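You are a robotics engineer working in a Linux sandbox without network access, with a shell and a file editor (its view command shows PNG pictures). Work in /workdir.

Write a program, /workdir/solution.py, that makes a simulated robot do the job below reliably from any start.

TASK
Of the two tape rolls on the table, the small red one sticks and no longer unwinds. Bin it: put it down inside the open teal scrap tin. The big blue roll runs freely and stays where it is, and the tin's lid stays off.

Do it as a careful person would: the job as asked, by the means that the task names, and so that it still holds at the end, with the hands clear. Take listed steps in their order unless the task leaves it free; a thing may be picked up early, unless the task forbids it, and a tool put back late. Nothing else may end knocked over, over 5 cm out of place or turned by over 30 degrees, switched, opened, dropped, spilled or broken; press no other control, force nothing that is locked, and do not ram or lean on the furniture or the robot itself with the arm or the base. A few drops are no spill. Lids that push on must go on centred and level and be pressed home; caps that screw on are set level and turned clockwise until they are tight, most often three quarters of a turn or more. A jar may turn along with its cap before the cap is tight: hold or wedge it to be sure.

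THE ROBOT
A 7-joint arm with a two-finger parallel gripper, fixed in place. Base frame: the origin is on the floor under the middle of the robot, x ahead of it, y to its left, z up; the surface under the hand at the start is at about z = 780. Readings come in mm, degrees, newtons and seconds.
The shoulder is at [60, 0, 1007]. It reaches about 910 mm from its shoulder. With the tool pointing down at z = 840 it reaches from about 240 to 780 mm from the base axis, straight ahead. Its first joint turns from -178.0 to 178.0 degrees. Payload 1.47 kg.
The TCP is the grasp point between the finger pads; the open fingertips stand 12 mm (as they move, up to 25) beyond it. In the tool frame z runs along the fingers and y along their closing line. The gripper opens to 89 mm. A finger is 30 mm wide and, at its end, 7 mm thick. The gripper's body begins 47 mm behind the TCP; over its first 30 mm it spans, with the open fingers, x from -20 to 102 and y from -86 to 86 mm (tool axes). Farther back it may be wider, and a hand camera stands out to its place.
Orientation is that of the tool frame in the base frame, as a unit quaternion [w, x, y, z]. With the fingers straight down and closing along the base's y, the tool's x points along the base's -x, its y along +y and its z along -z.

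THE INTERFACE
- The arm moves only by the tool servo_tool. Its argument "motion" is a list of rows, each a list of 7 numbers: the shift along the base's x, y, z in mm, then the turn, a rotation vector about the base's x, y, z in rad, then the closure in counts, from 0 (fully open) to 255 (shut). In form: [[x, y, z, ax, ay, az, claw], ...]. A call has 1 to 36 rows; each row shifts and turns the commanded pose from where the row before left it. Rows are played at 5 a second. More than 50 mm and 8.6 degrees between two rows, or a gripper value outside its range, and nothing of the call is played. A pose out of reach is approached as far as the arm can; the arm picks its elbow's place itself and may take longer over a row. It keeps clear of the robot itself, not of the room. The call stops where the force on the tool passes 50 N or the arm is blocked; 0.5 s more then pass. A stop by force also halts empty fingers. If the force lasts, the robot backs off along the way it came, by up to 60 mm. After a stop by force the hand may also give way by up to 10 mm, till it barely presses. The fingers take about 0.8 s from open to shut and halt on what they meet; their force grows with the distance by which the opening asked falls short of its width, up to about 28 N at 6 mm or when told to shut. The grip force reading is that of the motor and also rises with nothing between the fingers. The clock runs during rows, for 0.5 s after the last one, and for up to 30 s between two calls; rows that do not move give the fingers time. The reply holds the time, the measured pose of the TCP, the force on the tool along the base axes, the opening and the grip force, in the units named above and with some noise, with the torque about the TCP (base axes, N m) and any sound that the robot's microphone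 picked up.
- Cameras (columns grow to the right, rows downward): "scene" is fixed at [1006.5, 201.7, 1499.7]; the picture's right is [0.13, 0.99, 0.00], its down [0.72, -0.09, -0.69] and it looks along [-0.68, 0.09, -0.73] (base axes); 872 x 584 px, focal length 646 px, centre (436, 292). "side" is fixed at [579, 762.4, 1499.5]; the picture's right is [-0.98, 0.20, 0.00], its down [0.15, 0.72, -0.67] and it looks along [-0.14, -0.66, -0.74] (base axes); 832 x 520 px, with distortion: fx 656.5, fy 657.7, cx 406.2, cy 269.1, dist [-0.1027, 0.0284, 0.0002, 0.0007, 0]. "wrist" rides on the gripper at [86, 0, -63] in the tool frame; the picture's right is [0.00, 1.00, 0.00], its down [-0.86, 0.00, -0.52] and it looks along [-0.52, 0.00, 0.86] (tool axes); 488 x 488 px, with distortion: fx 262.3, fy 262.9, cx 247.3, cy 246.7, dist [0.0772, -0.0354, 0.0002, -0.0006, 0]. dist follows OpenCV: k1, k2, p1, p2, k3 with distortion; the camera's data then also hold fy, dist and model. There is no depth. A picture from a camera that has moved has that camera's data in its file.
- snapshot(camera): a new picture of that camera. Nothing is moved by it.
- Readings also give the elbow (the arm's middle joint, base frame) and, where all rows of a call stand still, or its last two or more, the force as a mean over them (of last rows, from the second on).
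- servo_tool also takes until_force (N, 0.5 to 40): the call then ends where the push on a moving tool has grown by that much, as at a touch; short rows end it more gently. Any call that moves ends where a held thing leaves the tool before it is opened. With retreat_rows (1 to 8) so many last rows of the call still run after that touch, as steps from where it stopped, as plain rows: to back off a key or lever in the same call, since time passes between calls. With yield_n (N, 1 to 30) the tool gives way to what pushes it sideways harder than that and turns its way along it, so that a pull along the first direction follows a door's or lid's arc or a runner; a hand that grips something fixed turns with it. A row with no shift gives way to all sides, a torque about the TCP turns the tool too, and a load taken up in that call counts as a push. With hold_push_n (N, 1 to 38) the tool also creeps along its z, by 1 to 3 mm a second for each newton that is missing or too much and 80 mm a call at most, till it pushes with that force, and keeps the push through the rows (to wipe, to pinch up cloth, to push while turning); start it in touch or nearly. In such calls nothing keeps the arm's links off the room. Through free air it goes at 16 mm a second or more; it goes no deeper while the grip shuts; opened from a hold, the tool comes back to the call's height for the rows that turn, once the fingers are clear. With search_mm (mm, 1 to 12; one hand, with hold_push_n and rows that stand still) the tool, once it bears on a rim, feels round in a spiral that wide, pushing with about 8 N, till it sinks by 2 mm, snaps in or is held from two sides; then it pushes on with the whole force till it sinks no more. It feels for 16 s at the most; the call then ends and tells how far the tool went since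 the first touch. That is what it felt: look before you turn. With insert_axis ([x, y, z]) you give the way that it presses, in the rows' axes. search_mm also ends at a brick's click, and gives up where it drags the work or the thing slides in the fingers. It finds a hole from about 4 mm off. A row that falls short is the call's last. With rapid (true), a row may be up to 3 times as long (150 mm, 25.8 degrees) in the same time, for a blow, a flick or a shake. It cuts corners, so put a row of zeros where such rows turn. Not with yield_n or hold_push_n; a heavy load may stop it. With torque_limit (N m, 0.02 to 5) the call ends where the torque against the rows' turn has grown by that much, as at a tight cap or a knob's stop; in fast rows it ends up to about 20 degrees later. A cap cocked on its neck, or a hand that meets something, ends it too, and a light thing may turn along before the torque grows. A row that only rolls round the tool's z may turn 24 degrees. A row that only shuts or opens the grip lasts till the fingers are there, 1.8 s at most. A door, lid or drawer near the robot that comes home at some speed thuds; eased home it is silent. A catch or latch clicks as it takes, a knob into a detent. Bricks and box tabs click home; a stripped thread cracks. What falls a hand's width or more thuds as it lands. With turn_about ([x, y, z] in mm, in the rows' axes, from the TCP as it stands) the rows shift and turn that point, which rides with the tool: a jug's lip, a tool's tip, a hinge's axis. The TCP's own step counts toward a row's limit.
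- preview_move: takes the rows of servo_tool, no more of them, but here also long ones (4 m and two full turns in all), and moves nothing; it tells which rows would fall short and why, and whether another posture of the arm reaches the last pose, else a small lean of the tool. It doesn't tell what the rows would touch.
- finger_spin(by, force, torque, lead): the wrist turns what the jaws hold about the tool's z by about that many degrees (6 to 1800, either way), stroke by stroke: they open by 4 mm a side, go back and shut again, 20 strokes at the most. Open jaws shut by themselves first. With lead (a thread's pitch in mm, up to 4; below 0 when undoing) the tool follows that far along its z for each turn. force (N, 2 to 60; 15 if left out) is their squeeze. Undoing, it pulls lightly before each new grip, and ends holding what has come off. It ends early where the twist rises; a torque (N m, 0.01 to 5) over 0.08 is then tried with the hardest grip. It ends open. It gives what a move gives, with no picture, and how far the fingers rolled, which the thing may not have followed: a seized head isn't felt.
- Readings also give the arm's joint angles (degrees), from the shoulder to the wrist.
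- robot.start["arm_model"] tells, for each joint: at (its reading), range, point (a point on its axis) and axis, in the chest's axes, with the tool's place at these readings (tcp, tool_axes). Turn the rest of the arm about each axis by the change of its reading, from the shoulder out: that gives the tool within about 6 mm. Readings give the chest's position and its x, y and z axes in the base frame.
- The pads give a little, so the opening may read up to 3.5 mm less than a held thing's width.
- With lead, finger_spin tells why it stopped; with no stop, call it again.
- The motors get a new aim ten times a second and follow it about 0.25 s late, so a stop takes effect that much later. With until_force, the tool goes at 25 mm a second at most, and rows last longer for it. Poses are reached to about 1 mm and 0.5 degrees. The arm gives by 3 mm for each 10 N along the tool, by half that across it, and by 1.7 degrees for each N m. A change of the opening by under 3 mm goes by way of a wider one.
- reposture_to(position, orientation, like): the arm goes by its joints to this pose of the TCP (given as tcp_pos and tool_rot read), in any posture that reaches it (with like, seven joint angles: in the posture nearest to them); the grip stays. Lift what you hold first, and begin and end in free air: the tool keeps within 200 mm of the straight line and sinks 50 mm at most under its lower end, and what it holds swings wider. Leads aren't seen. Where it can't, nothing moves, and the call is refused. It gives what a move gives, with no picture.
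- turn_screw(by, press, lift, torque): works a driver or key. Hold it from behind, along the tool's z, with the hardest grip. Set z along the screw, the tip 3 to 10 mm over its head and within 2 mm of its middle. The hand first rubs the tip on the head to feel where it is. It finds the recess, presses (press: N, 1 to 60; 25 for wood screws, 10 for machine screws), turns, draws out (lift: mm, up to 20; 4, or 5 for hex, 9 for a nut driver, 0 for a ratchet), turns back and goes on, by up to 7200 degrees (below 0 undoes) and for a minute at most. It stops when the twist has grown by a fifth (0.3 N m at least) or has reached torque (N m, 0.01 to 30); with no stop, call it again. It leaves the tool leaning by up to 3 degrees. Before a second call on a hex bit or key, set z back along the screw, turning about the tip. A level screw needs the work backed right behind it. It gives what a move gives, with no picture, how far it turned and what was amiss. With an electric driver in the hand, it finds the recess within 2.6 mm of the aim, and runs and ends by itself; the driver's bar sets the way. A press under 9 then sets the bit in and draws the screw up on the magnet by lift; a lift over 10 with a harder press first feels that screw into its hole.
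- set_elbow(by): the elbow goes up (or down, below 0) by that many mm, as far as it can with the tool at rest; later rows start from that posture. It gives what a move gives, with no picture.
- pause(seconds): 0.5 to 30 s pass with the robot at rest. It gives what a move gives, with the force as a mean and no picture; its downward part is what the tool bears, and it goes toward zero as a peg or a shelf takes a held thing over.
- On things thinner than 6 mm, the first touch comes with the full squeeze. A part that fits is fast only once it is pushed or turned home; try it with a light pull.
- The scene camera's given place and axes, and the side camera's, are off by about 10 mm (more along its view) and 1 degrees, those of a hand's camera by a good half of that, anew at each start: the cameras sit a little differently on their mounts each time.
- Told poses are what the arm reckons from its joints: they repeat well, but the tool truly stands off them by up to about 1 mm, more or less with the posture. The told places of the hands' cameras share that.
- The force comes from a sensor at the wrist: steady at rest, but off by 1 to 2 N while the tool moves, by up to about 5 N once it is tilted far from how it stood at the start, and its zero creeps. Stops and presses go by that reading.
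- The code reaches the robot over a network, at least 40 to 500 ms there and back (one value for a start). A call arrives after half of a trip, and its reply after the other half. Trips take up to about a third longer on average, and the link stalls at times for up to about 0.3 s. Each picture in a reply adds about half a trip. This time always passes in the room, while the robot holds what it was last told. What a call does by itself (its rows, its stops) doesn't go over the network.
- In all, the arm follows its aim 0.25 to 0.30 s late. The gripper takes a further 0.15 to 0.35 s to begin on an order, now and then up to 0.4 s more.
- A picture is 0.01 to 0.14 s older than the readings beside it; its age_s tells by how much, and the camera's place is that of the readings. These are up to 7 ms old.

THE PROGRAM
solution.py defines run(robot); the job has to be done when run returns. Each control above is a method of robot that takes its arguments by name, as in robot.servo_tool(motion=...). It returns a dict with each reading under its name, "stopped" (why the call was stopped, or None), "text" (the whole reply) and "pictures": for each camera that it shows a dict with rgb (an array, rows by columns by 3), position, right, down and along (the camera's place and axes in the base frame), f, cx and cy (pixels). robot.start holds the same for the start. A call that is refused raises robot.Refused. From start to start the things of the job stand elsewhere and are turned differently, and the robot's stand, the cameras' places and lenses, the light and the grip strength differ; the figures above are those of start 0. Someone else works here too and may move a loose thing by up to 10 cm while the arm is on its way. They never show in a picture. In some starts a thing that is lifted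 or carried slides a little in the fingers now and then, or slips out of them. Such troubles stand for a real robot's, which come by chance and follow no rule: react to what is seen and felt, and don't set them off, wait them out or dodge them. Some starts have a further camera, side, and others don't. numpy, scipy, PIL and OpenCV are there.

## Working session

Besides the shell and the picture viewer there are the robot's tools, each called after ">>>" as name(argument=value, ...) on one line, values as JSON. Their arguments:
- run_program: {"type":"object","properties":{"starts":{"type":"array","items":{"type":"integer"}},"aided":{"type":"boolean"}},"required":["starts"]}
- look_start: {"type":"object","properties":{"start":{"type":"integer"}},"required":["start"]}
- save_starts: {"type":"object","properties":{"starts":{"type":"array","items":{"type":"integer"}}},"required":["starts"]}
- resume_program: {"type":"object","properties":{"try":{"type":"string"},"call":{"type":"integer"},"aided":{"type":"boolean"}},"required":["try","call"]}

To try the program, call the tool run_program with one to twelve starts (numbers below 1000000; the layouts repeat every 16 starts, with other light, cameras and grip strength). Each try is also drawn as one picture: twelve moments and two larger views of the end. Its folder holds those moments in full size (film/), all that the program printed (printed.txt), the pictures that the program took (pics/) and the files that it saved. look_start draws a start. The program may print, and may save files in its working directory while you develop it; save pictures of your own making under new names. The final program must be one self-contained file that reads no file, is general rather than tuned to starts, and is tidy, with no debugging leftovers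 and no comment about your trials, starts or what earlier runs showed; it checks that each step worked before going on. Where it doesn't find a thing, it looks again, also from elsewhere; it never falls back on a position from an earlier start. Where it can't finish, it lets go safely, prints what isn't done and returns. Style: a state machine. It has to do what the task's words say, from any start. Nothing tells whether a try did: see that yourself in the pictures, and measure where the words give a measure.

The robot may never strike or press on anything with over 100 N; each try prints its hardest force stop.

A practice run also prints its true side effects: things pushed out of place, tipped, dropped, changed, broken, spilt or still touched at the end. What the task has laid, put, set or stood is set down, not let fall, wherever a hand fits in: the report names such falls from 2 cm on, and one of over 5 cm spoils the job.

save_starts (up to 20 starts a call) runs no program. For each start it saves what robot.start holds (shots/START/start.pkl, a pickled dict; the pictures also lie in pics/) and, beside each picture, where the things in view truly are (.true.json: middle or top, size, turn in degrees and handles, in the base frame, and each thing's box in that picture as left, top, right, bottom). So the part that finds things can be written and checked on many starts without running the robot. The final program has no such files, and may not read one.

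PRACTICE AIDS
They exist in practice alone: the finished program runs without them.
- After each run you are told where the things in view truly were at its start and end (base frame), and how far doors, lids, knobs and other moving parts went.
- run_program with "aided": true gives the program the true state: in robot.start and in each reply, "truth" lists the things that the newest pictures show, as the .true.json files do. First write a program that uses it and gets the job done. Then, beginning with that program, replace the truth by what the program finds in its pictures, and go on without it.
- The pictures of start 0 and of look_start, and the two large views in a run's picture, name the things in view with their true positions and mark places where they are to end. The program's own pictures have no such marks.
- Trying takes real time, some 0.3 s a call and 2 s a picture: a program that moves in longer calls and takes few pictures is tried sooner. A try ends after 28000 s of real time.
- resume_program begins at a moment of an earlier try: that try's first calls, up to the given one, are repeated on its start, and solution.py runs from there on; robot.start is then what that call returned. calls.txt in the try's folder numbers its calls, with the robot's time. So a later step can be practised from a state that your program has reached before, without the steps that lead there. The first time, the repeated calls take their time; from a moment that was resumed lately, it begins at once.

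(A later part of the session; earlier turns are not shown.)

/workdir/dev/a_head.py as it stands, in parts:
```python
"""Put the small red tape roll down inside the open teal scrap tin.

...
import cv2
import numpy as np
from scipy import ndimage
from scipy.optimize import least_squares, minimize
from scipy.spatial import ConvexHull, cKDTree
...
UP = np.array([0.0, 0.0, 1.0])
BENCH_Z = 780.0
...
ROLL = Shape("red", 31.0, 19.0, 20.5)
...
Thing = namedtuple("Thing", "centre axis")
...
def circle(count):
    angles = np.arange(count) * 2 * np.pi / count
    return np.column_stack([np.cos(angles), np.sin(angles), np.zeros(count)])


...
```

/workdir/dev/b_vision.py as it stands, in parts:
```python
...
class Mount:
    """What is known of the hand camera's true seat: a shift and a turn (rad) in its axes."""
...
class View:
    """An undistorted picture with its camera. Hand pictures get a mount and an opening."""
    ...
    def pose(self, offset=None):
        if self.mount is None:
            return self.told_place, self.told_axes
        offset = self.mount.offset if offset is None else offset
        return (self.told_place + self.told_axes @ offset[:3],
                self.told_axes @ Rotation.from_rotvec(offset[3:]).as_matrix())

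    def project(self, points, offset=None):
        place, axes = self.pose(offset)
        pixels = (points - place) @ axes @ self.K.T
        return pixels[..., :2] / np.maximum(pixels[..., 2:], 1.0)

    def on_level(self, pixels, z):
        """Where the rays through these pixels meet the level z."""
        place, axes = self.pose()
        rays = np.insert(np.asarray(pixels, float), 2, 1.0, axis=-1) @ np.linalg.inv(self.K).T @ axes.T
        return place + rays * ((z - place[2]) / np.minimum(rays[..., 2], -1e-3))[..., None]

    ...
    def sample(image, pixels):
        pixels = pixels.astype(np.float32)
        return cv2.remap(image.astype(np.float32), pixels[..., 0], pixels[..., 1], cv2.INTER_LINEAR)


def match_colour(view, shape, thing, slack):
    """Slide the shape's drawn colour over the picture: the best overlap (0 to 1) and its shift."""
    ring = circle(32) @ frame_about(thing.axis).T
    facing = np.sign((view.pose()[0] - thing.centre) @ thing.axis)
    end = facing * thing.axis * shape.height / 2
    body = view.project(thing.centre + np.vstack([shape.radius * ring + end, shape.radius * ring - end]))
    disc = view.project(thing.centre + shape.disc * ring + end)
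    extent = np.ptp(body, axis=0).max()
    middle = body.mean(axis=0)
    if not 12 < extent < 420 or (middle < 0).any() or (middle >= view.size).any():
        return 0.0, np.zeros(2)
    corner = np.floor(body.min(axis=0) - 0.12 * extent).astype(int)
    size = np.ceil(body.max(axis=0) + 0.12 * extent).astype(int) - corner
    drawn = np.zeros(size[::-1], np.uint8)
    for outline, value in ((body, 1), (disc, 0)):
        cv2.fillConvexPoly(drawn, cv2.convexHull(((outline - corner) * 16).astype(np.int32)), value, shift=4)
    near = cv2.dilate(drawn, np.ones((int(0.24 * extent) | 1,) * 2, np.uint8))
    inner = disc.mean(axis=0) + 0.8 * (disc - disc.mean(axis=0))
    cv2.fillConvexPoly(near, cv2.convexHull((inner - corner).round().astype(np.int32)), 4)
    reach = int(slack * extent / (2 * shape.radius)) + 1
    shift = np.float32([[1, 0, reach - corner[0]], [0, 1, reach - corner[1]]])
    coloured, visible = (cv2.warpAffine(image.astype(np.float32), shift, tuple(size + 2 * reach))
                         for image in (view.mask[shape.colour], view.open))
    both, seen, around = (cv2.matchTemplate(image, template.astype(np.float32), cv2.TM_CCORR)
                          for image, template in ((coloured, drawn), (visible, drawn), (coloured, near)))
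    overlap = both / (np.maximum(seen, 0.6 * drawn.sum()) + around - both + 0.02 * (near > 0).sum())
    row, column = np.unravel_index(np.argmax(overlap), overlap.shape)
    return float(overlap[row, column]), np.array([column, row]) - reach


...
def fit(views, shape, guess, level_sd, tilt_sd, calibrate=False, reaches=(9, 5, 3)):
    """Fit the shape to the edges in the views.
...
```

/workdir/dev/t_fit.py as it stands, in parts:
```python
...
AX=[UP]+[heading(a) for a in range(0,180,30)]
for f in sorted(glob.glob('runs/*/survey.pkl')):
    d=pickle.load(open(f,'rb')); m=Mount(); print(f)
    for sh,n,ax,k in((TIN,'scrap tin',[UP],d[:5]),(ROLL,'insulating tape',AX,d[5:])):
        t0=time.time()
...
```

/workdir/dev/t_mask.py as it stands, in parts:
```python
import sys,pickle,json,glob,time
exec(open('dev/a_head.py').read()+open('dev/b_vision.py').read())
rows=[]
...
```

View /tmp/a.png

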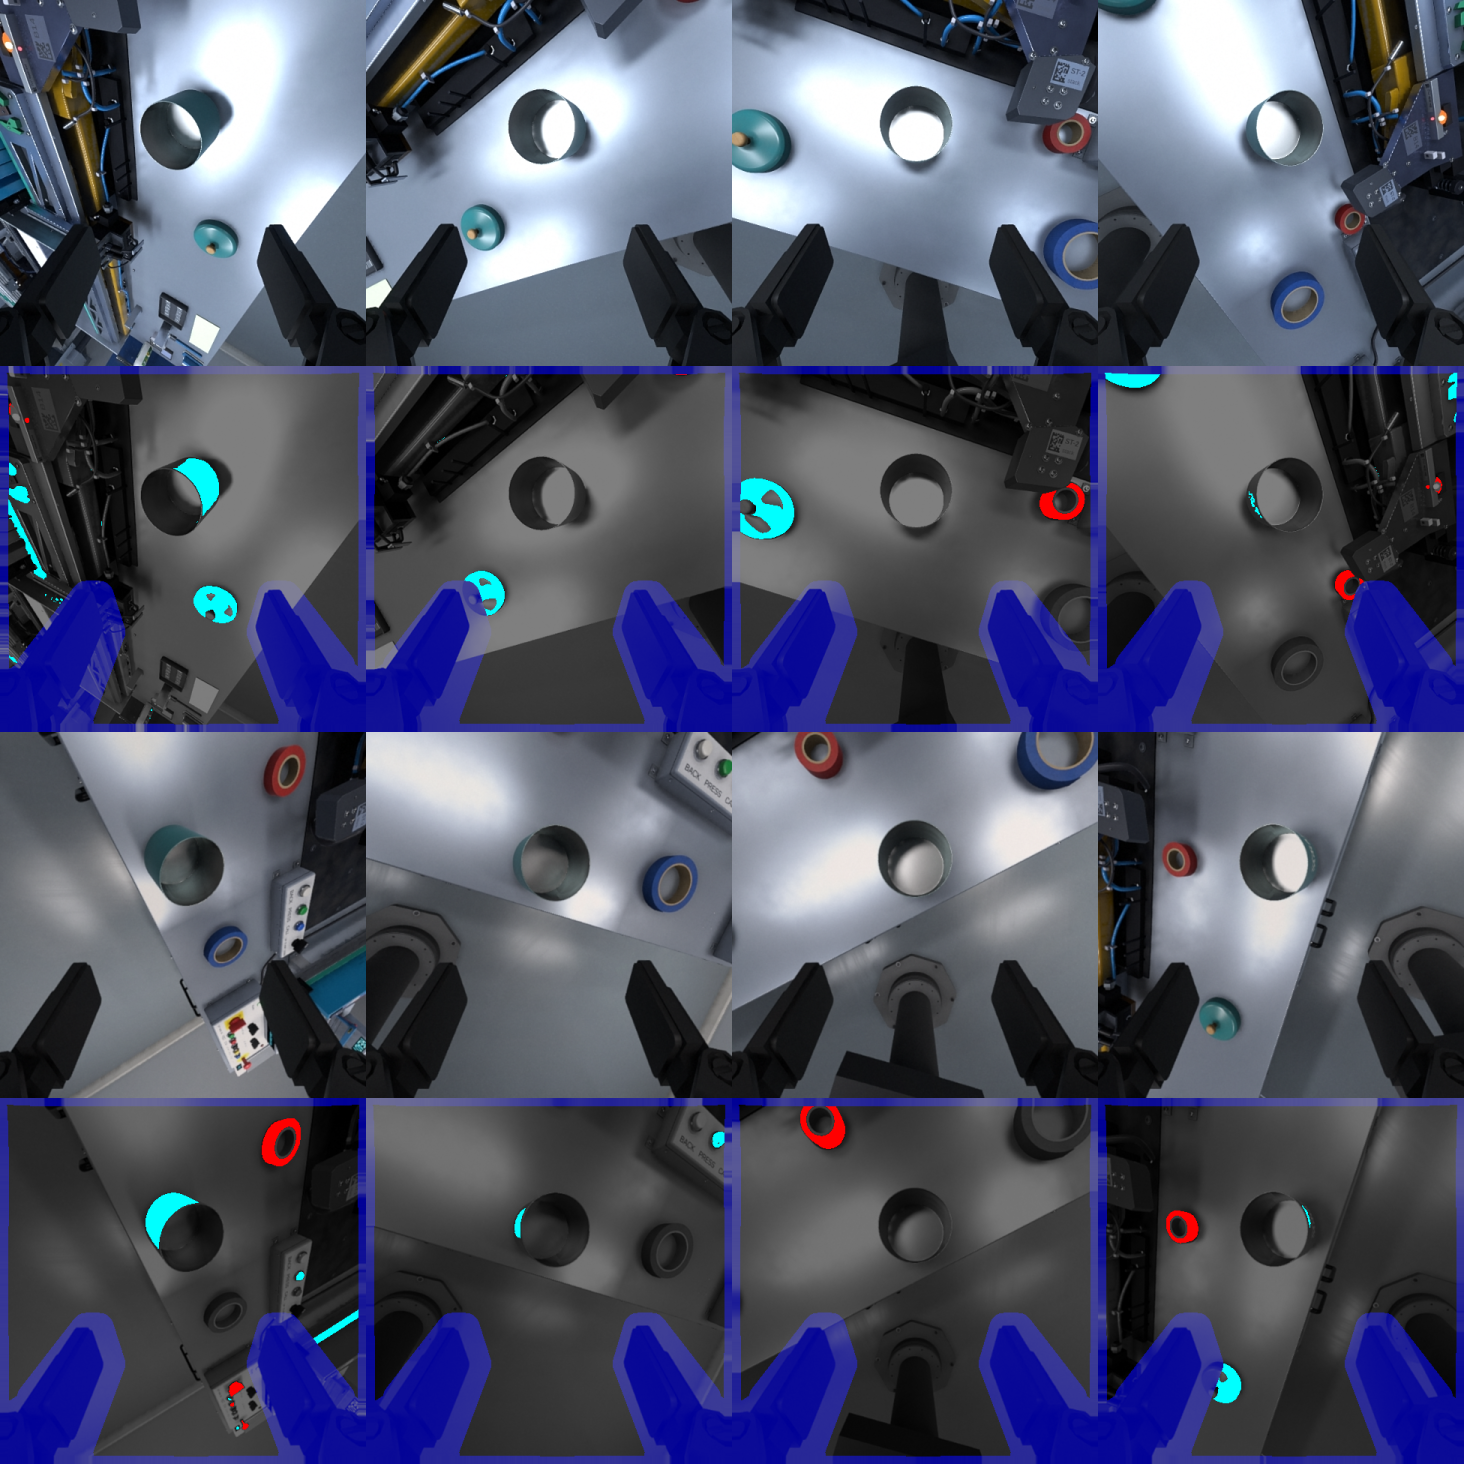

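```bash
cd /workdir; cat > dev/c_stereo.py <<'E'
def sweep_levels(view, others, middle, radius):
    """Points in space for the edges of one view, from the level at which the other views agree."""
    levels = np.arange(BENCH_Z - 12, BENCH_Z + 230, 3.0)

    def texture(v):
        bright = np.sqrt(v.grey + 6)
        return cv2.GaussianBlur(bright, (0, 0), 0.7) - cv2.GaussianBlur(bright, (0, 0), 3.0)

    def mean(image):
        return cv2.blur(image, (7, 7))

    def from_level(v, z):
        place, axes = v.pose()
        return v.K @ axes.T @ np.column_stack([np.eye(3)[:, :2], z * UP - place])

    own = texture(view)
    power = mean(own * own)
    usable = cv2.erode(view.open.astype(np.uint8), np.ones((9, 9), np.uint8)) > 0
    rows, columns = np.nonzero(usable & (power > 0.012) & (np.abs(own) > 0.6 * np.sqrt(power)))
    textures = [texture(other) * other.open for other in others]
    scores = np.empty((len(levels), len(rows)), np.float32)
    for index, z in enumerate(levels):
        agreement = []
        for other, image in zip(others, textures):
            warped = cv2.warpPerspective(image, from_level(other, z) @ np.linalg.inv(from_level(view, z)),
                                         view.size, flags=cv2.INTER_LINEAR | cv2.WARP_INVERSE_MAP)
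            agreement.append(mean(own * warped)[rows, columns] / np.sqrt(
                (power[rows, columns] + 0.002) * (mean(warped * warped)[rows, columns] + 0.002)))
        scores[index] = np.sort(agreement, axis=0)[-2:].mean(axis=0)
    best = scores.argmax(axis=0)
    rival = np.where(np.abs(np.arange(len(levels))[:, None] - best) > 5, scores, -1).max(axis=0)
    sure = (scores.max(axis=0) > 0.7) & (scores.max(axis=0) - rival > 0.08)
    points = view.on_level(np.column_stack([columns, rows])[sure], levels[best[sure]])
    return points[np.linalg.norm(points[:, :2] - middle[:2], axis=1) < radius]


def map_obstacles(views, middle, radius=330.0):
    """Points of whatever stands above the bench round the middle, each seen from two views or more."""
    clouds = []
    for view in views:
        others = sorted((v for v in views if v is not view),
                        key=lambda v: np.linalg.norm(v.told_place - view.told_place))
        points = sweep_levels(view, others[:3], middle, radius)
        clouds.append(points[points[:, 2] > BENCH_Z + 5])
    kept = []
    for index, points in enumerate(clouds):
        rest = np.vstack(clouds[:index] + clouds[index + 1:])
        kept.append(points[cKDTree(rest).query_ball_point(points, 3.5, return_length=True) >= 3])
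    return np.unique(np.round(np.vstack(kept) / 3), axis=0) * 3


E
cat > dev/t_st.py <<'E'
import sys,pickle,json,glob,time
exec(open('dev/a_head.py').read()+open('dev/b_vision.py').read()+open('dev/c_stereo.py').read())
def draw(P,c,marks=(),S=330,k=1.4):
    n=int(2*S*k); im=np.full((n,n,3),255,np.uint8)
    P=P[np.argsort(P[:,2])]
    col=cv2.applyColorMap(np.clip((P[:,2]-780)/200*255,0,255).astype(np.uint8)[:,None],cv2.COLORMAP_TURBO)[:,0]
    f=lambda p:(int((c[1]-p[1]+S)*k),int((c[0]-p[0]+S)*k))
    for p,q in zip(P,col): cv2.circle(im,f(p),2,tuple(map(int,q)),-1)
    for p,r in marks: cv2.circle(im,f(p),int(r*k),(255,0,255),1)
    for i in range(0,201,20):
        q=cv2.applyColorMap(np.uint8([[i/200*255]]),cv2.COLORMAP_TURBO)[0,0]
        cv2.putText(im,str(780+i),(2,14+i),0,.5,tuple(map(int,q)),2)
    return im
if __name__=='__main__':
  ims=[]
  for f in sorted(glob.glob('runs/*/survey.pkl')):
    d=pickle.load(open(f,'rb')); m=Mount()
    tr={t['name']:np.array(t['centre']) for k in d for t in k[2]}
    vs=[View(p,m,88.7) for _,p,_ in d]
    th,sh_,l=fit(vs[5:],ROLL,Thing(tr['insulating tape'],UP),2.0,10,True); m.offset,m.weight=l.offset,l.weight
    vs=[View(p,m,88.7) for _,p,_ in d]
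    t0=time.time()
    P=np.vstack([map_obstacles(vs[:5],tr['scrap tin']),map_obstacles(vs[5:],tr['insulating tape'])]); print(f,len(P),time.time()-t0)
    ims.append(draw(P,(tr['insulating tape']+tr['scrap tin'])/2,[(tr['insulating tape'],31),(tr['scrap tin'],48)],S=290,k=1.3))
  cv2.imwrite('/tmp/a.png',np.vstack([np.hstack(ims[:2]),np.hstack(ims[2:4])]))
E
python3 dev/t_st.py
```

```text
runs/007_start13/survey.pkl 20789 7.434966802597046
runs/007_start7/survey.pkl 16393 7.292078256607056
runs/007_start8/survey.pkl 20320 7.1581830978393555
runs/007_start9/survey.pkl 28327 7.694364070892334
```

View /tmp/a.png

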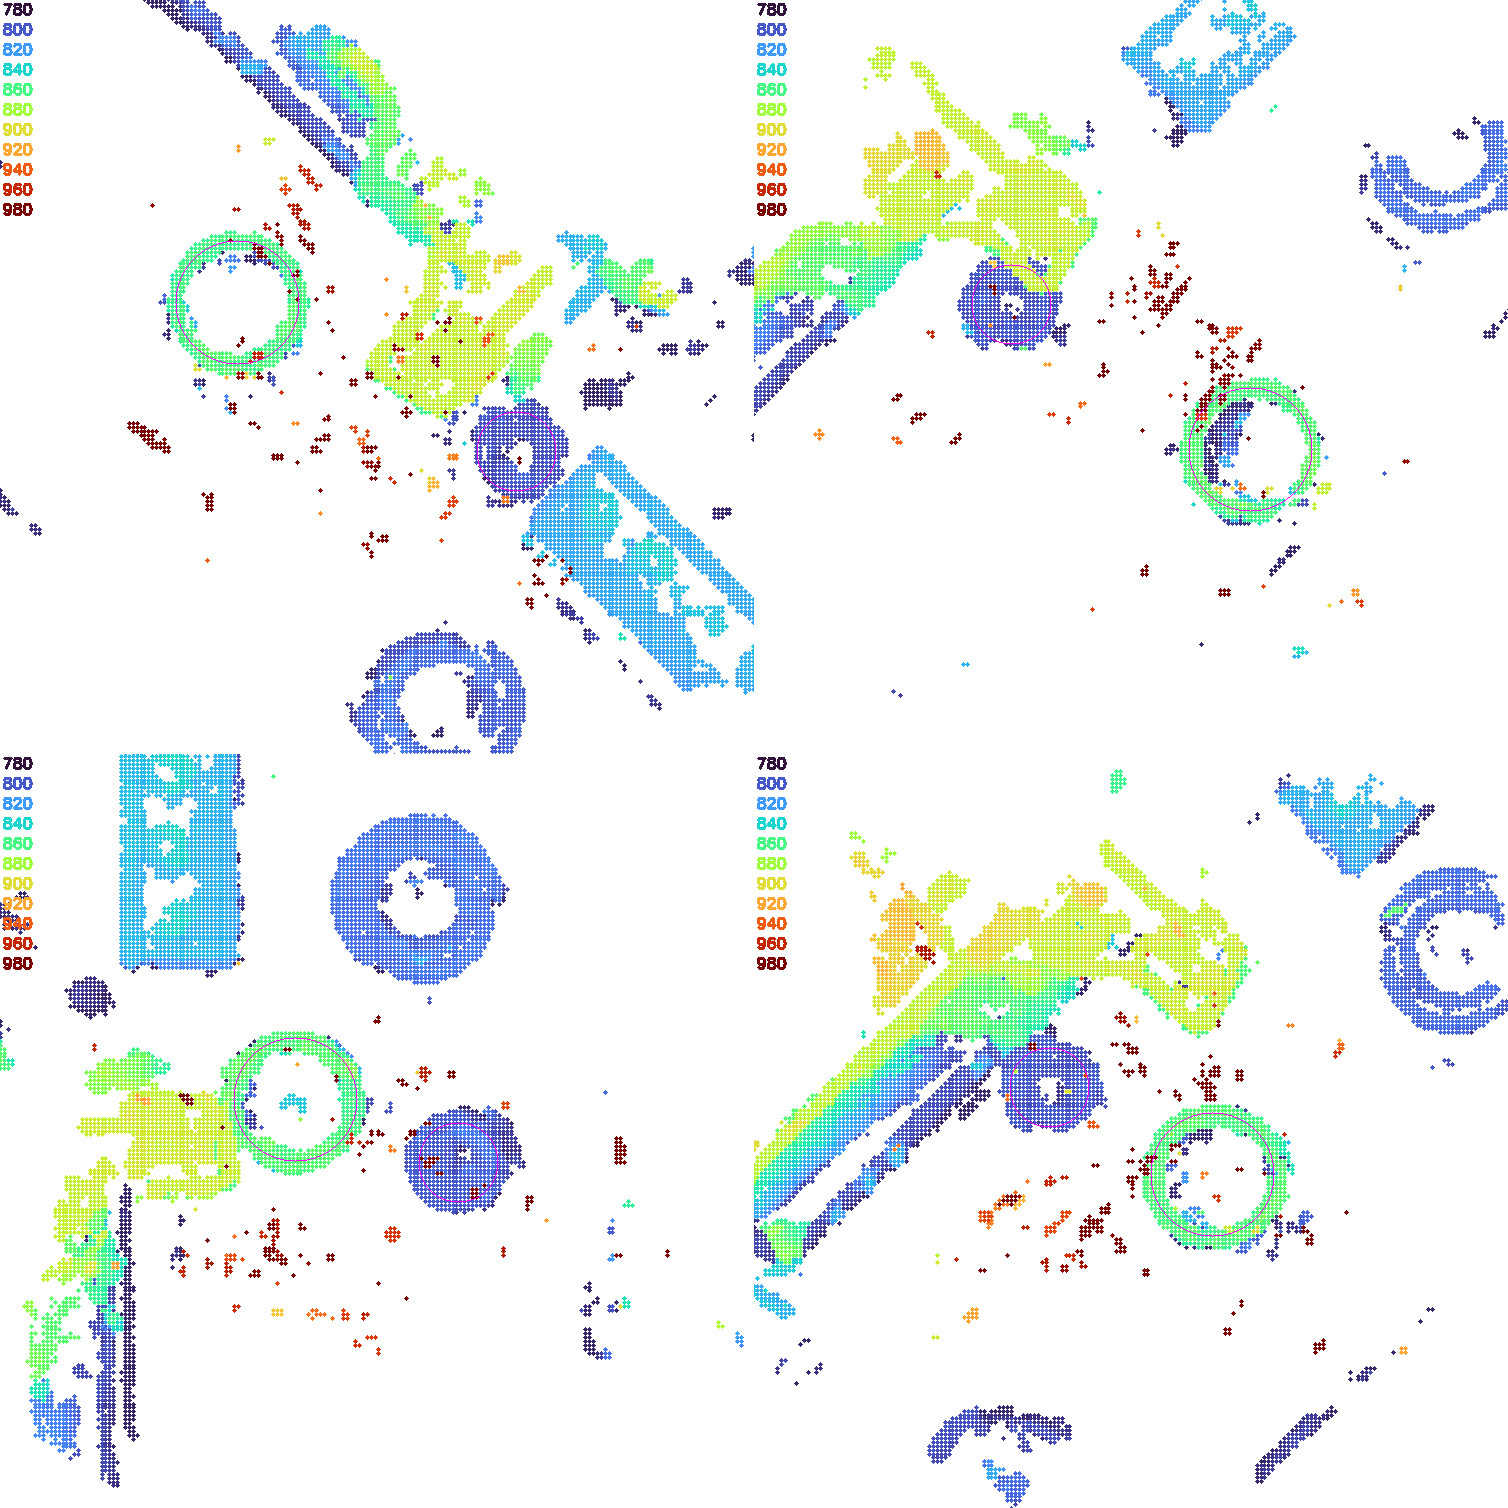

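```bash
cd /workdir; cat > dev/c_stereo.py <<'E'
def texture(view):
    """Fine detail of a view, and its local power."""
    bright = np.sqrt(view.grey + 6)
    detail = (cv2.GaussianBlur(bright, (0, 0), 0.7) - cv2.GaussianBlur(bright, (0, 0), 3.0)) * view.open
    return detail, cv2.blur(detail * detail, (7, 7))


def edge_points(view, others):
    """Points in space for the edges of one view, at the level where the other views agree with it."""
    def from_level(v, z):
        place, axes = v.pose()
        return v.K @ axes.T @ np.column_stack([np.eye(3)[:, :2], z * UP - place])

    detail, power = texture(view)
    edges = cv2.Canny(cv2.GaussianBlur(15 * np.sqrt(view.grey + 6), (0, 0), 1.0).astype(np.uint8),
                      12, 24, L2gradient=True) > 0
    red = cv2.morphologyEx(view.mask["red"].astype(np.uint8), cv2.MORPH_CLOSE, np.ones((41, 41), np.uint8))
    usable = cv2.erode((view.open & (red == 0)).astype(np.uint8), np.ones((9, 9), np.uint8)) > 0
    rows, columns = np.nonzero(edges & usable & (power > 0.008))
    if not len(rows):
        return np.zeros((0, 3))
    levels = np.arange(BENCH_Z - 12, BENCH_Z + 215, 3.0)
    details = [texture(other)[0] for other in others]
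    scores = np.empty((len(levels), len(rows)), np.float32)
    for index, z in enumerate(levels):
        agreement = []
        for other, image in zip(others, details):
            warped = cv2.warpPerspective(image, from_level(other, z) @ np.linalg.inv(from_level(view, z)),
                                         view.size, flags=cv2.INTER_LINEAR | cv2.WARP_INVERSE_MAP)
            shared, own = (cv2.blur(warped * factor, (7, 7))[rows, columns] for factor in (detail, warped))
            agreement.append(shared / np.sqrt((power[rows, columns] + 0.002) * (own + 0.002)))
        scores[index] = np.sort(agreement, axis=0)[-2:].mean(axis=0)
    best = scores.argmax(axis=0)
    rival = np.where(np.abs(np.arange(len(levels))[:, None] - best) > 5, scores, -1).max(axis=0)
    sure = (scores.max(axis=0) > 0.65) & (scores.max(axis=0) - rival > 0.05)
    return view.on_level(np.column_stack([columns, rows])[sure], levels[best[sure]])


def map_obstacles(views):
    """Points on whatever stands above the bench, the red roll left out."""
    clouds = []
    for view in views:
        others = sorted((v for v in views if v is not view),
                        key=lambda v: np.linalg.norm(v.told_place - view.told_place))
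        points = edge_points(view, others[:4])
        clouds.append(points[points[:, 2] > BENCH_Z + 5])
    points = np.vstack(clouds)
    if not len(points):
        return points
    support = sum(cKDTree(cloud).query(points)[0] < 3.5 for cloud in clouds if len(cloud))
    blank = np.zeros(len(points))
    for view in views:
        pixels = view.project(points)[:, None]
        blank += ((view.sample(view.open, pixels) > 0.99) & (view.sample(texture(view)[1], pixels) < 0.003))[:, 0]
    points = np.unique(np.round(points[support - blank >= 2] / 3), axis=0) * 3
    pairs = cKDTree(points).query_pairs(6.5, output_type="ndarray")
    links = coo_matrix((np.ones(len(pairs)), tuple(pairs.T)), shape=(len(points),) * 2)
    group = connected_components(links, directed=False)[1]
    return points[np.bincount(group)[group] >= 14]


E
sed -i 's/^from scipy import ndimage$//; s/^from scipy.optimize import least_squares, minimize/from scipy.optimize import least_squares\nfrom scipy.sparse import coo_matrix\nfrom scipy.sparse.csgraph import connected_components/' dev/a_head.py
sed -i "s/map_obstacles(vs\[:5\],tr\['scrap tin'\]),map_obstacles(vs\[5:\],tr\['insulating tape'\])/map_obstacles(vs[:5]),map_obstacles(vs[5:])/" dev/t_st.py; python3 dev/t_st.py
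```

```text
runs/007_start13/survey.pkl 12256 5.369566917419434
runs/007_start7/survey.pkl 8865 4.726728200912476
runs/007_start8/survey.pkl 11032 5.132537126541138Traceback (most recent call last):
  File "/workdir/dev/t_st.py", line 23, in <module>
    P=np.vstack([map_obstacles(vs[:5]),map_obstacles(vs[5:])]); print(f,len(P),time.time()-t0)
                                       ~~~~~~~~~~~~~^^^^^^^^
  File "<string>", line 399, in map_obstacles
  File "<string>", line 184, in sample
cv2.error: OpenCV(4.12.0) /io/opencv/modules/imgproc/src/imgwarp.cpp:1713: error: (-215:Assertion failed) dst.cols < SHRT_MAX && dst.rows < SHRT_MAX && src.cols < SHRT_MAX && src.rows < SHRT_MAX in function 'remap'
```

View /tmp/a.png

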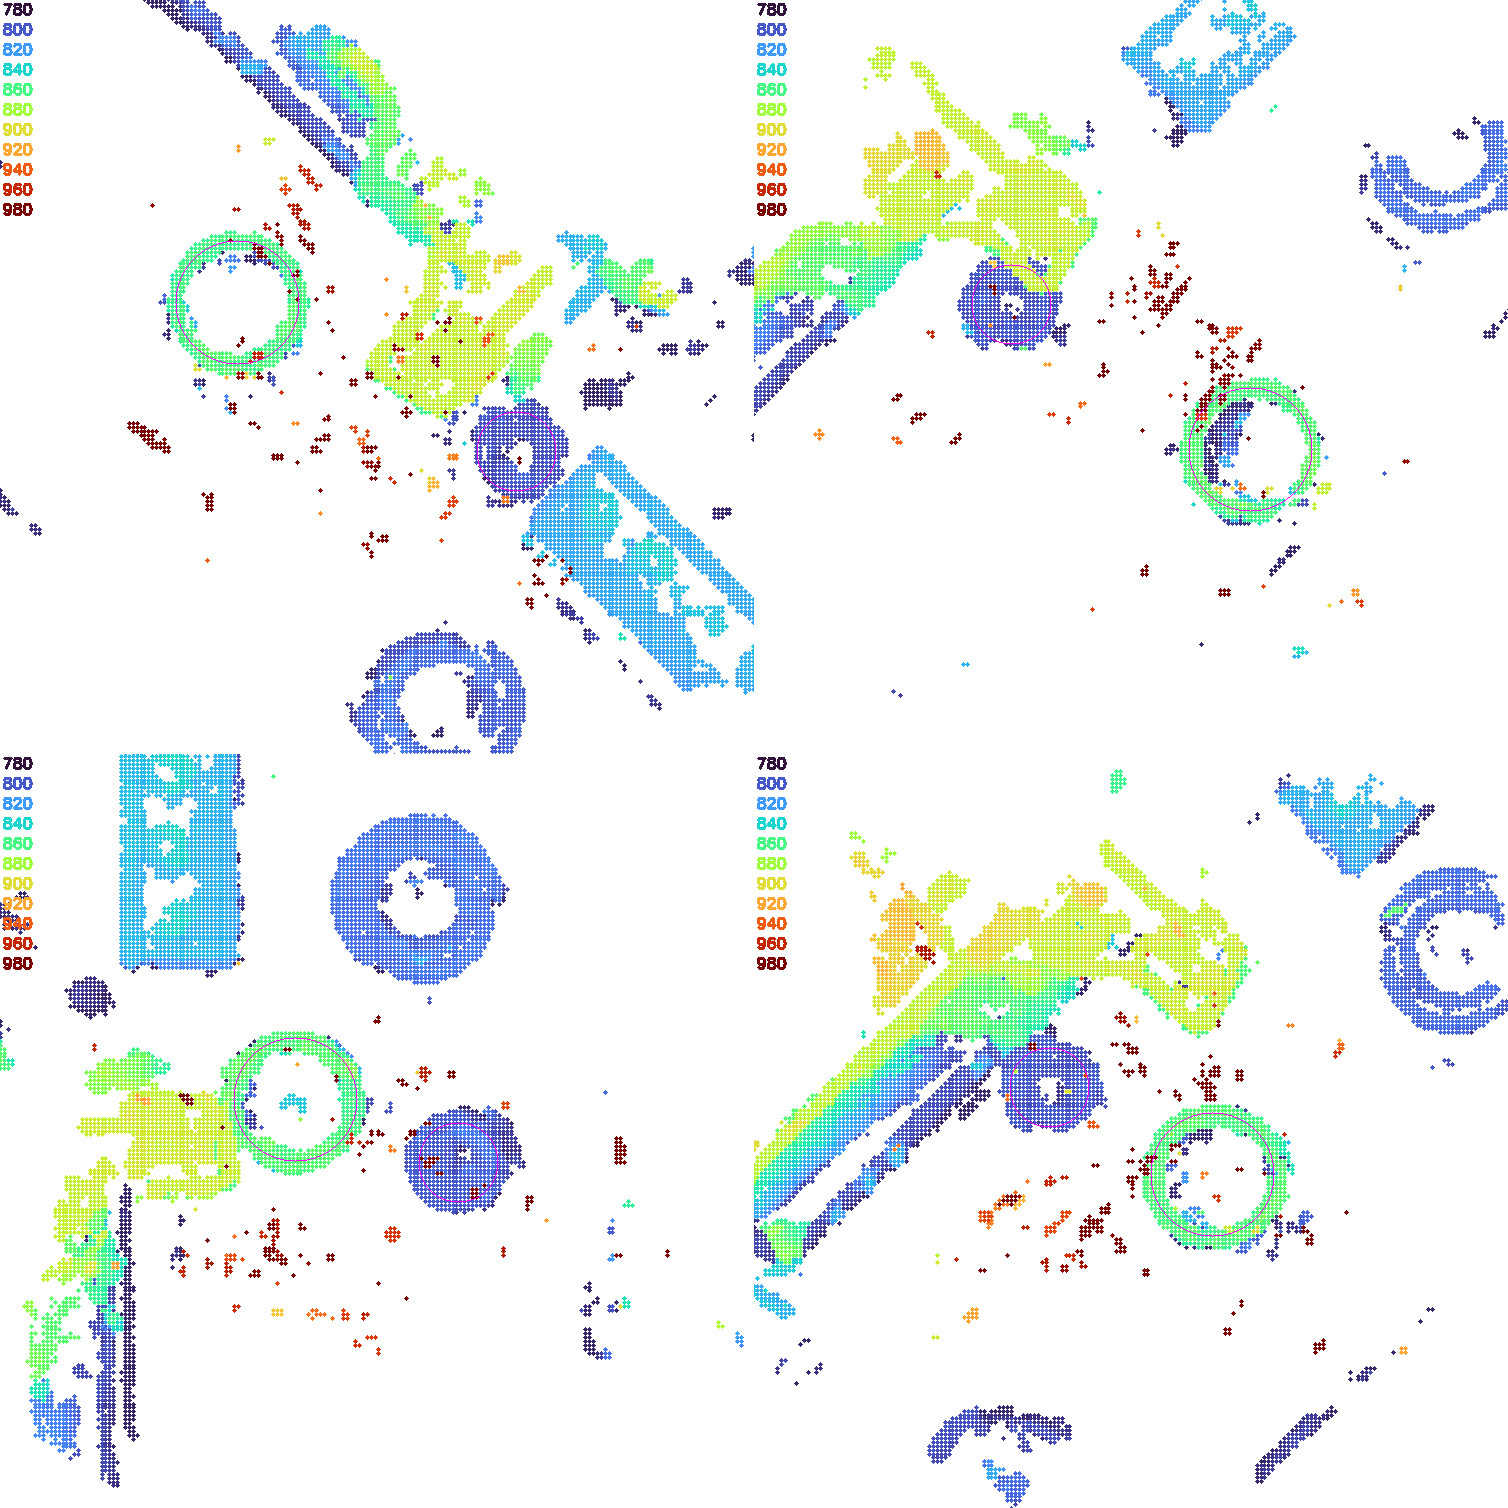

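```bash
cd /workdir; python3 - <<'E'
s=open('dev/b_vision.py').read()
old=s[s.index("        pixels = pixels.astype(np.float32)\n"):s.index("def match_colour")]
s=s.replace(old,"        return map_coordinates(image.astype(np.float32), [pixels[..., 1], pixels[..., 0]], order=1)\n\n\n")
open('dev/b_vision.py','w').write(s)
s=open('dev/c_stereo.py').read()
s=s.replace("view.project(points)[:, None]","view.project(points)").replace("blank += ((view.sample(view.open, pixels) > 0.99) & (view.sample(texture(view)[1], pixels) < 0.003))[:, 0]","blank += (view.sample(view.open, pixels) > 0.99) & (view.sample(texture(view)[1], pixels) < 0.003)")
open('dev/c_stereo.py','w').write(s)
s=open('dev/a_head.py').read()
s=s.replace("import numpy as np\n\n","import numpy as np\nfrom scipy.ndimage import map_coordinates\n")
open('dev/a_head.py','w').write(s)
E
python3 dev/t_st.py
```

```text
runs/007_start13/survey.pkl 12243 5.373438835144043
runs/007_start7/survey.pkl 8837 5.214420318603516
runs/007_start8/survey.pkl 11054 5.224059820175171
runs/007_start9/survey.pkl 16027 5.3381125926971436
```

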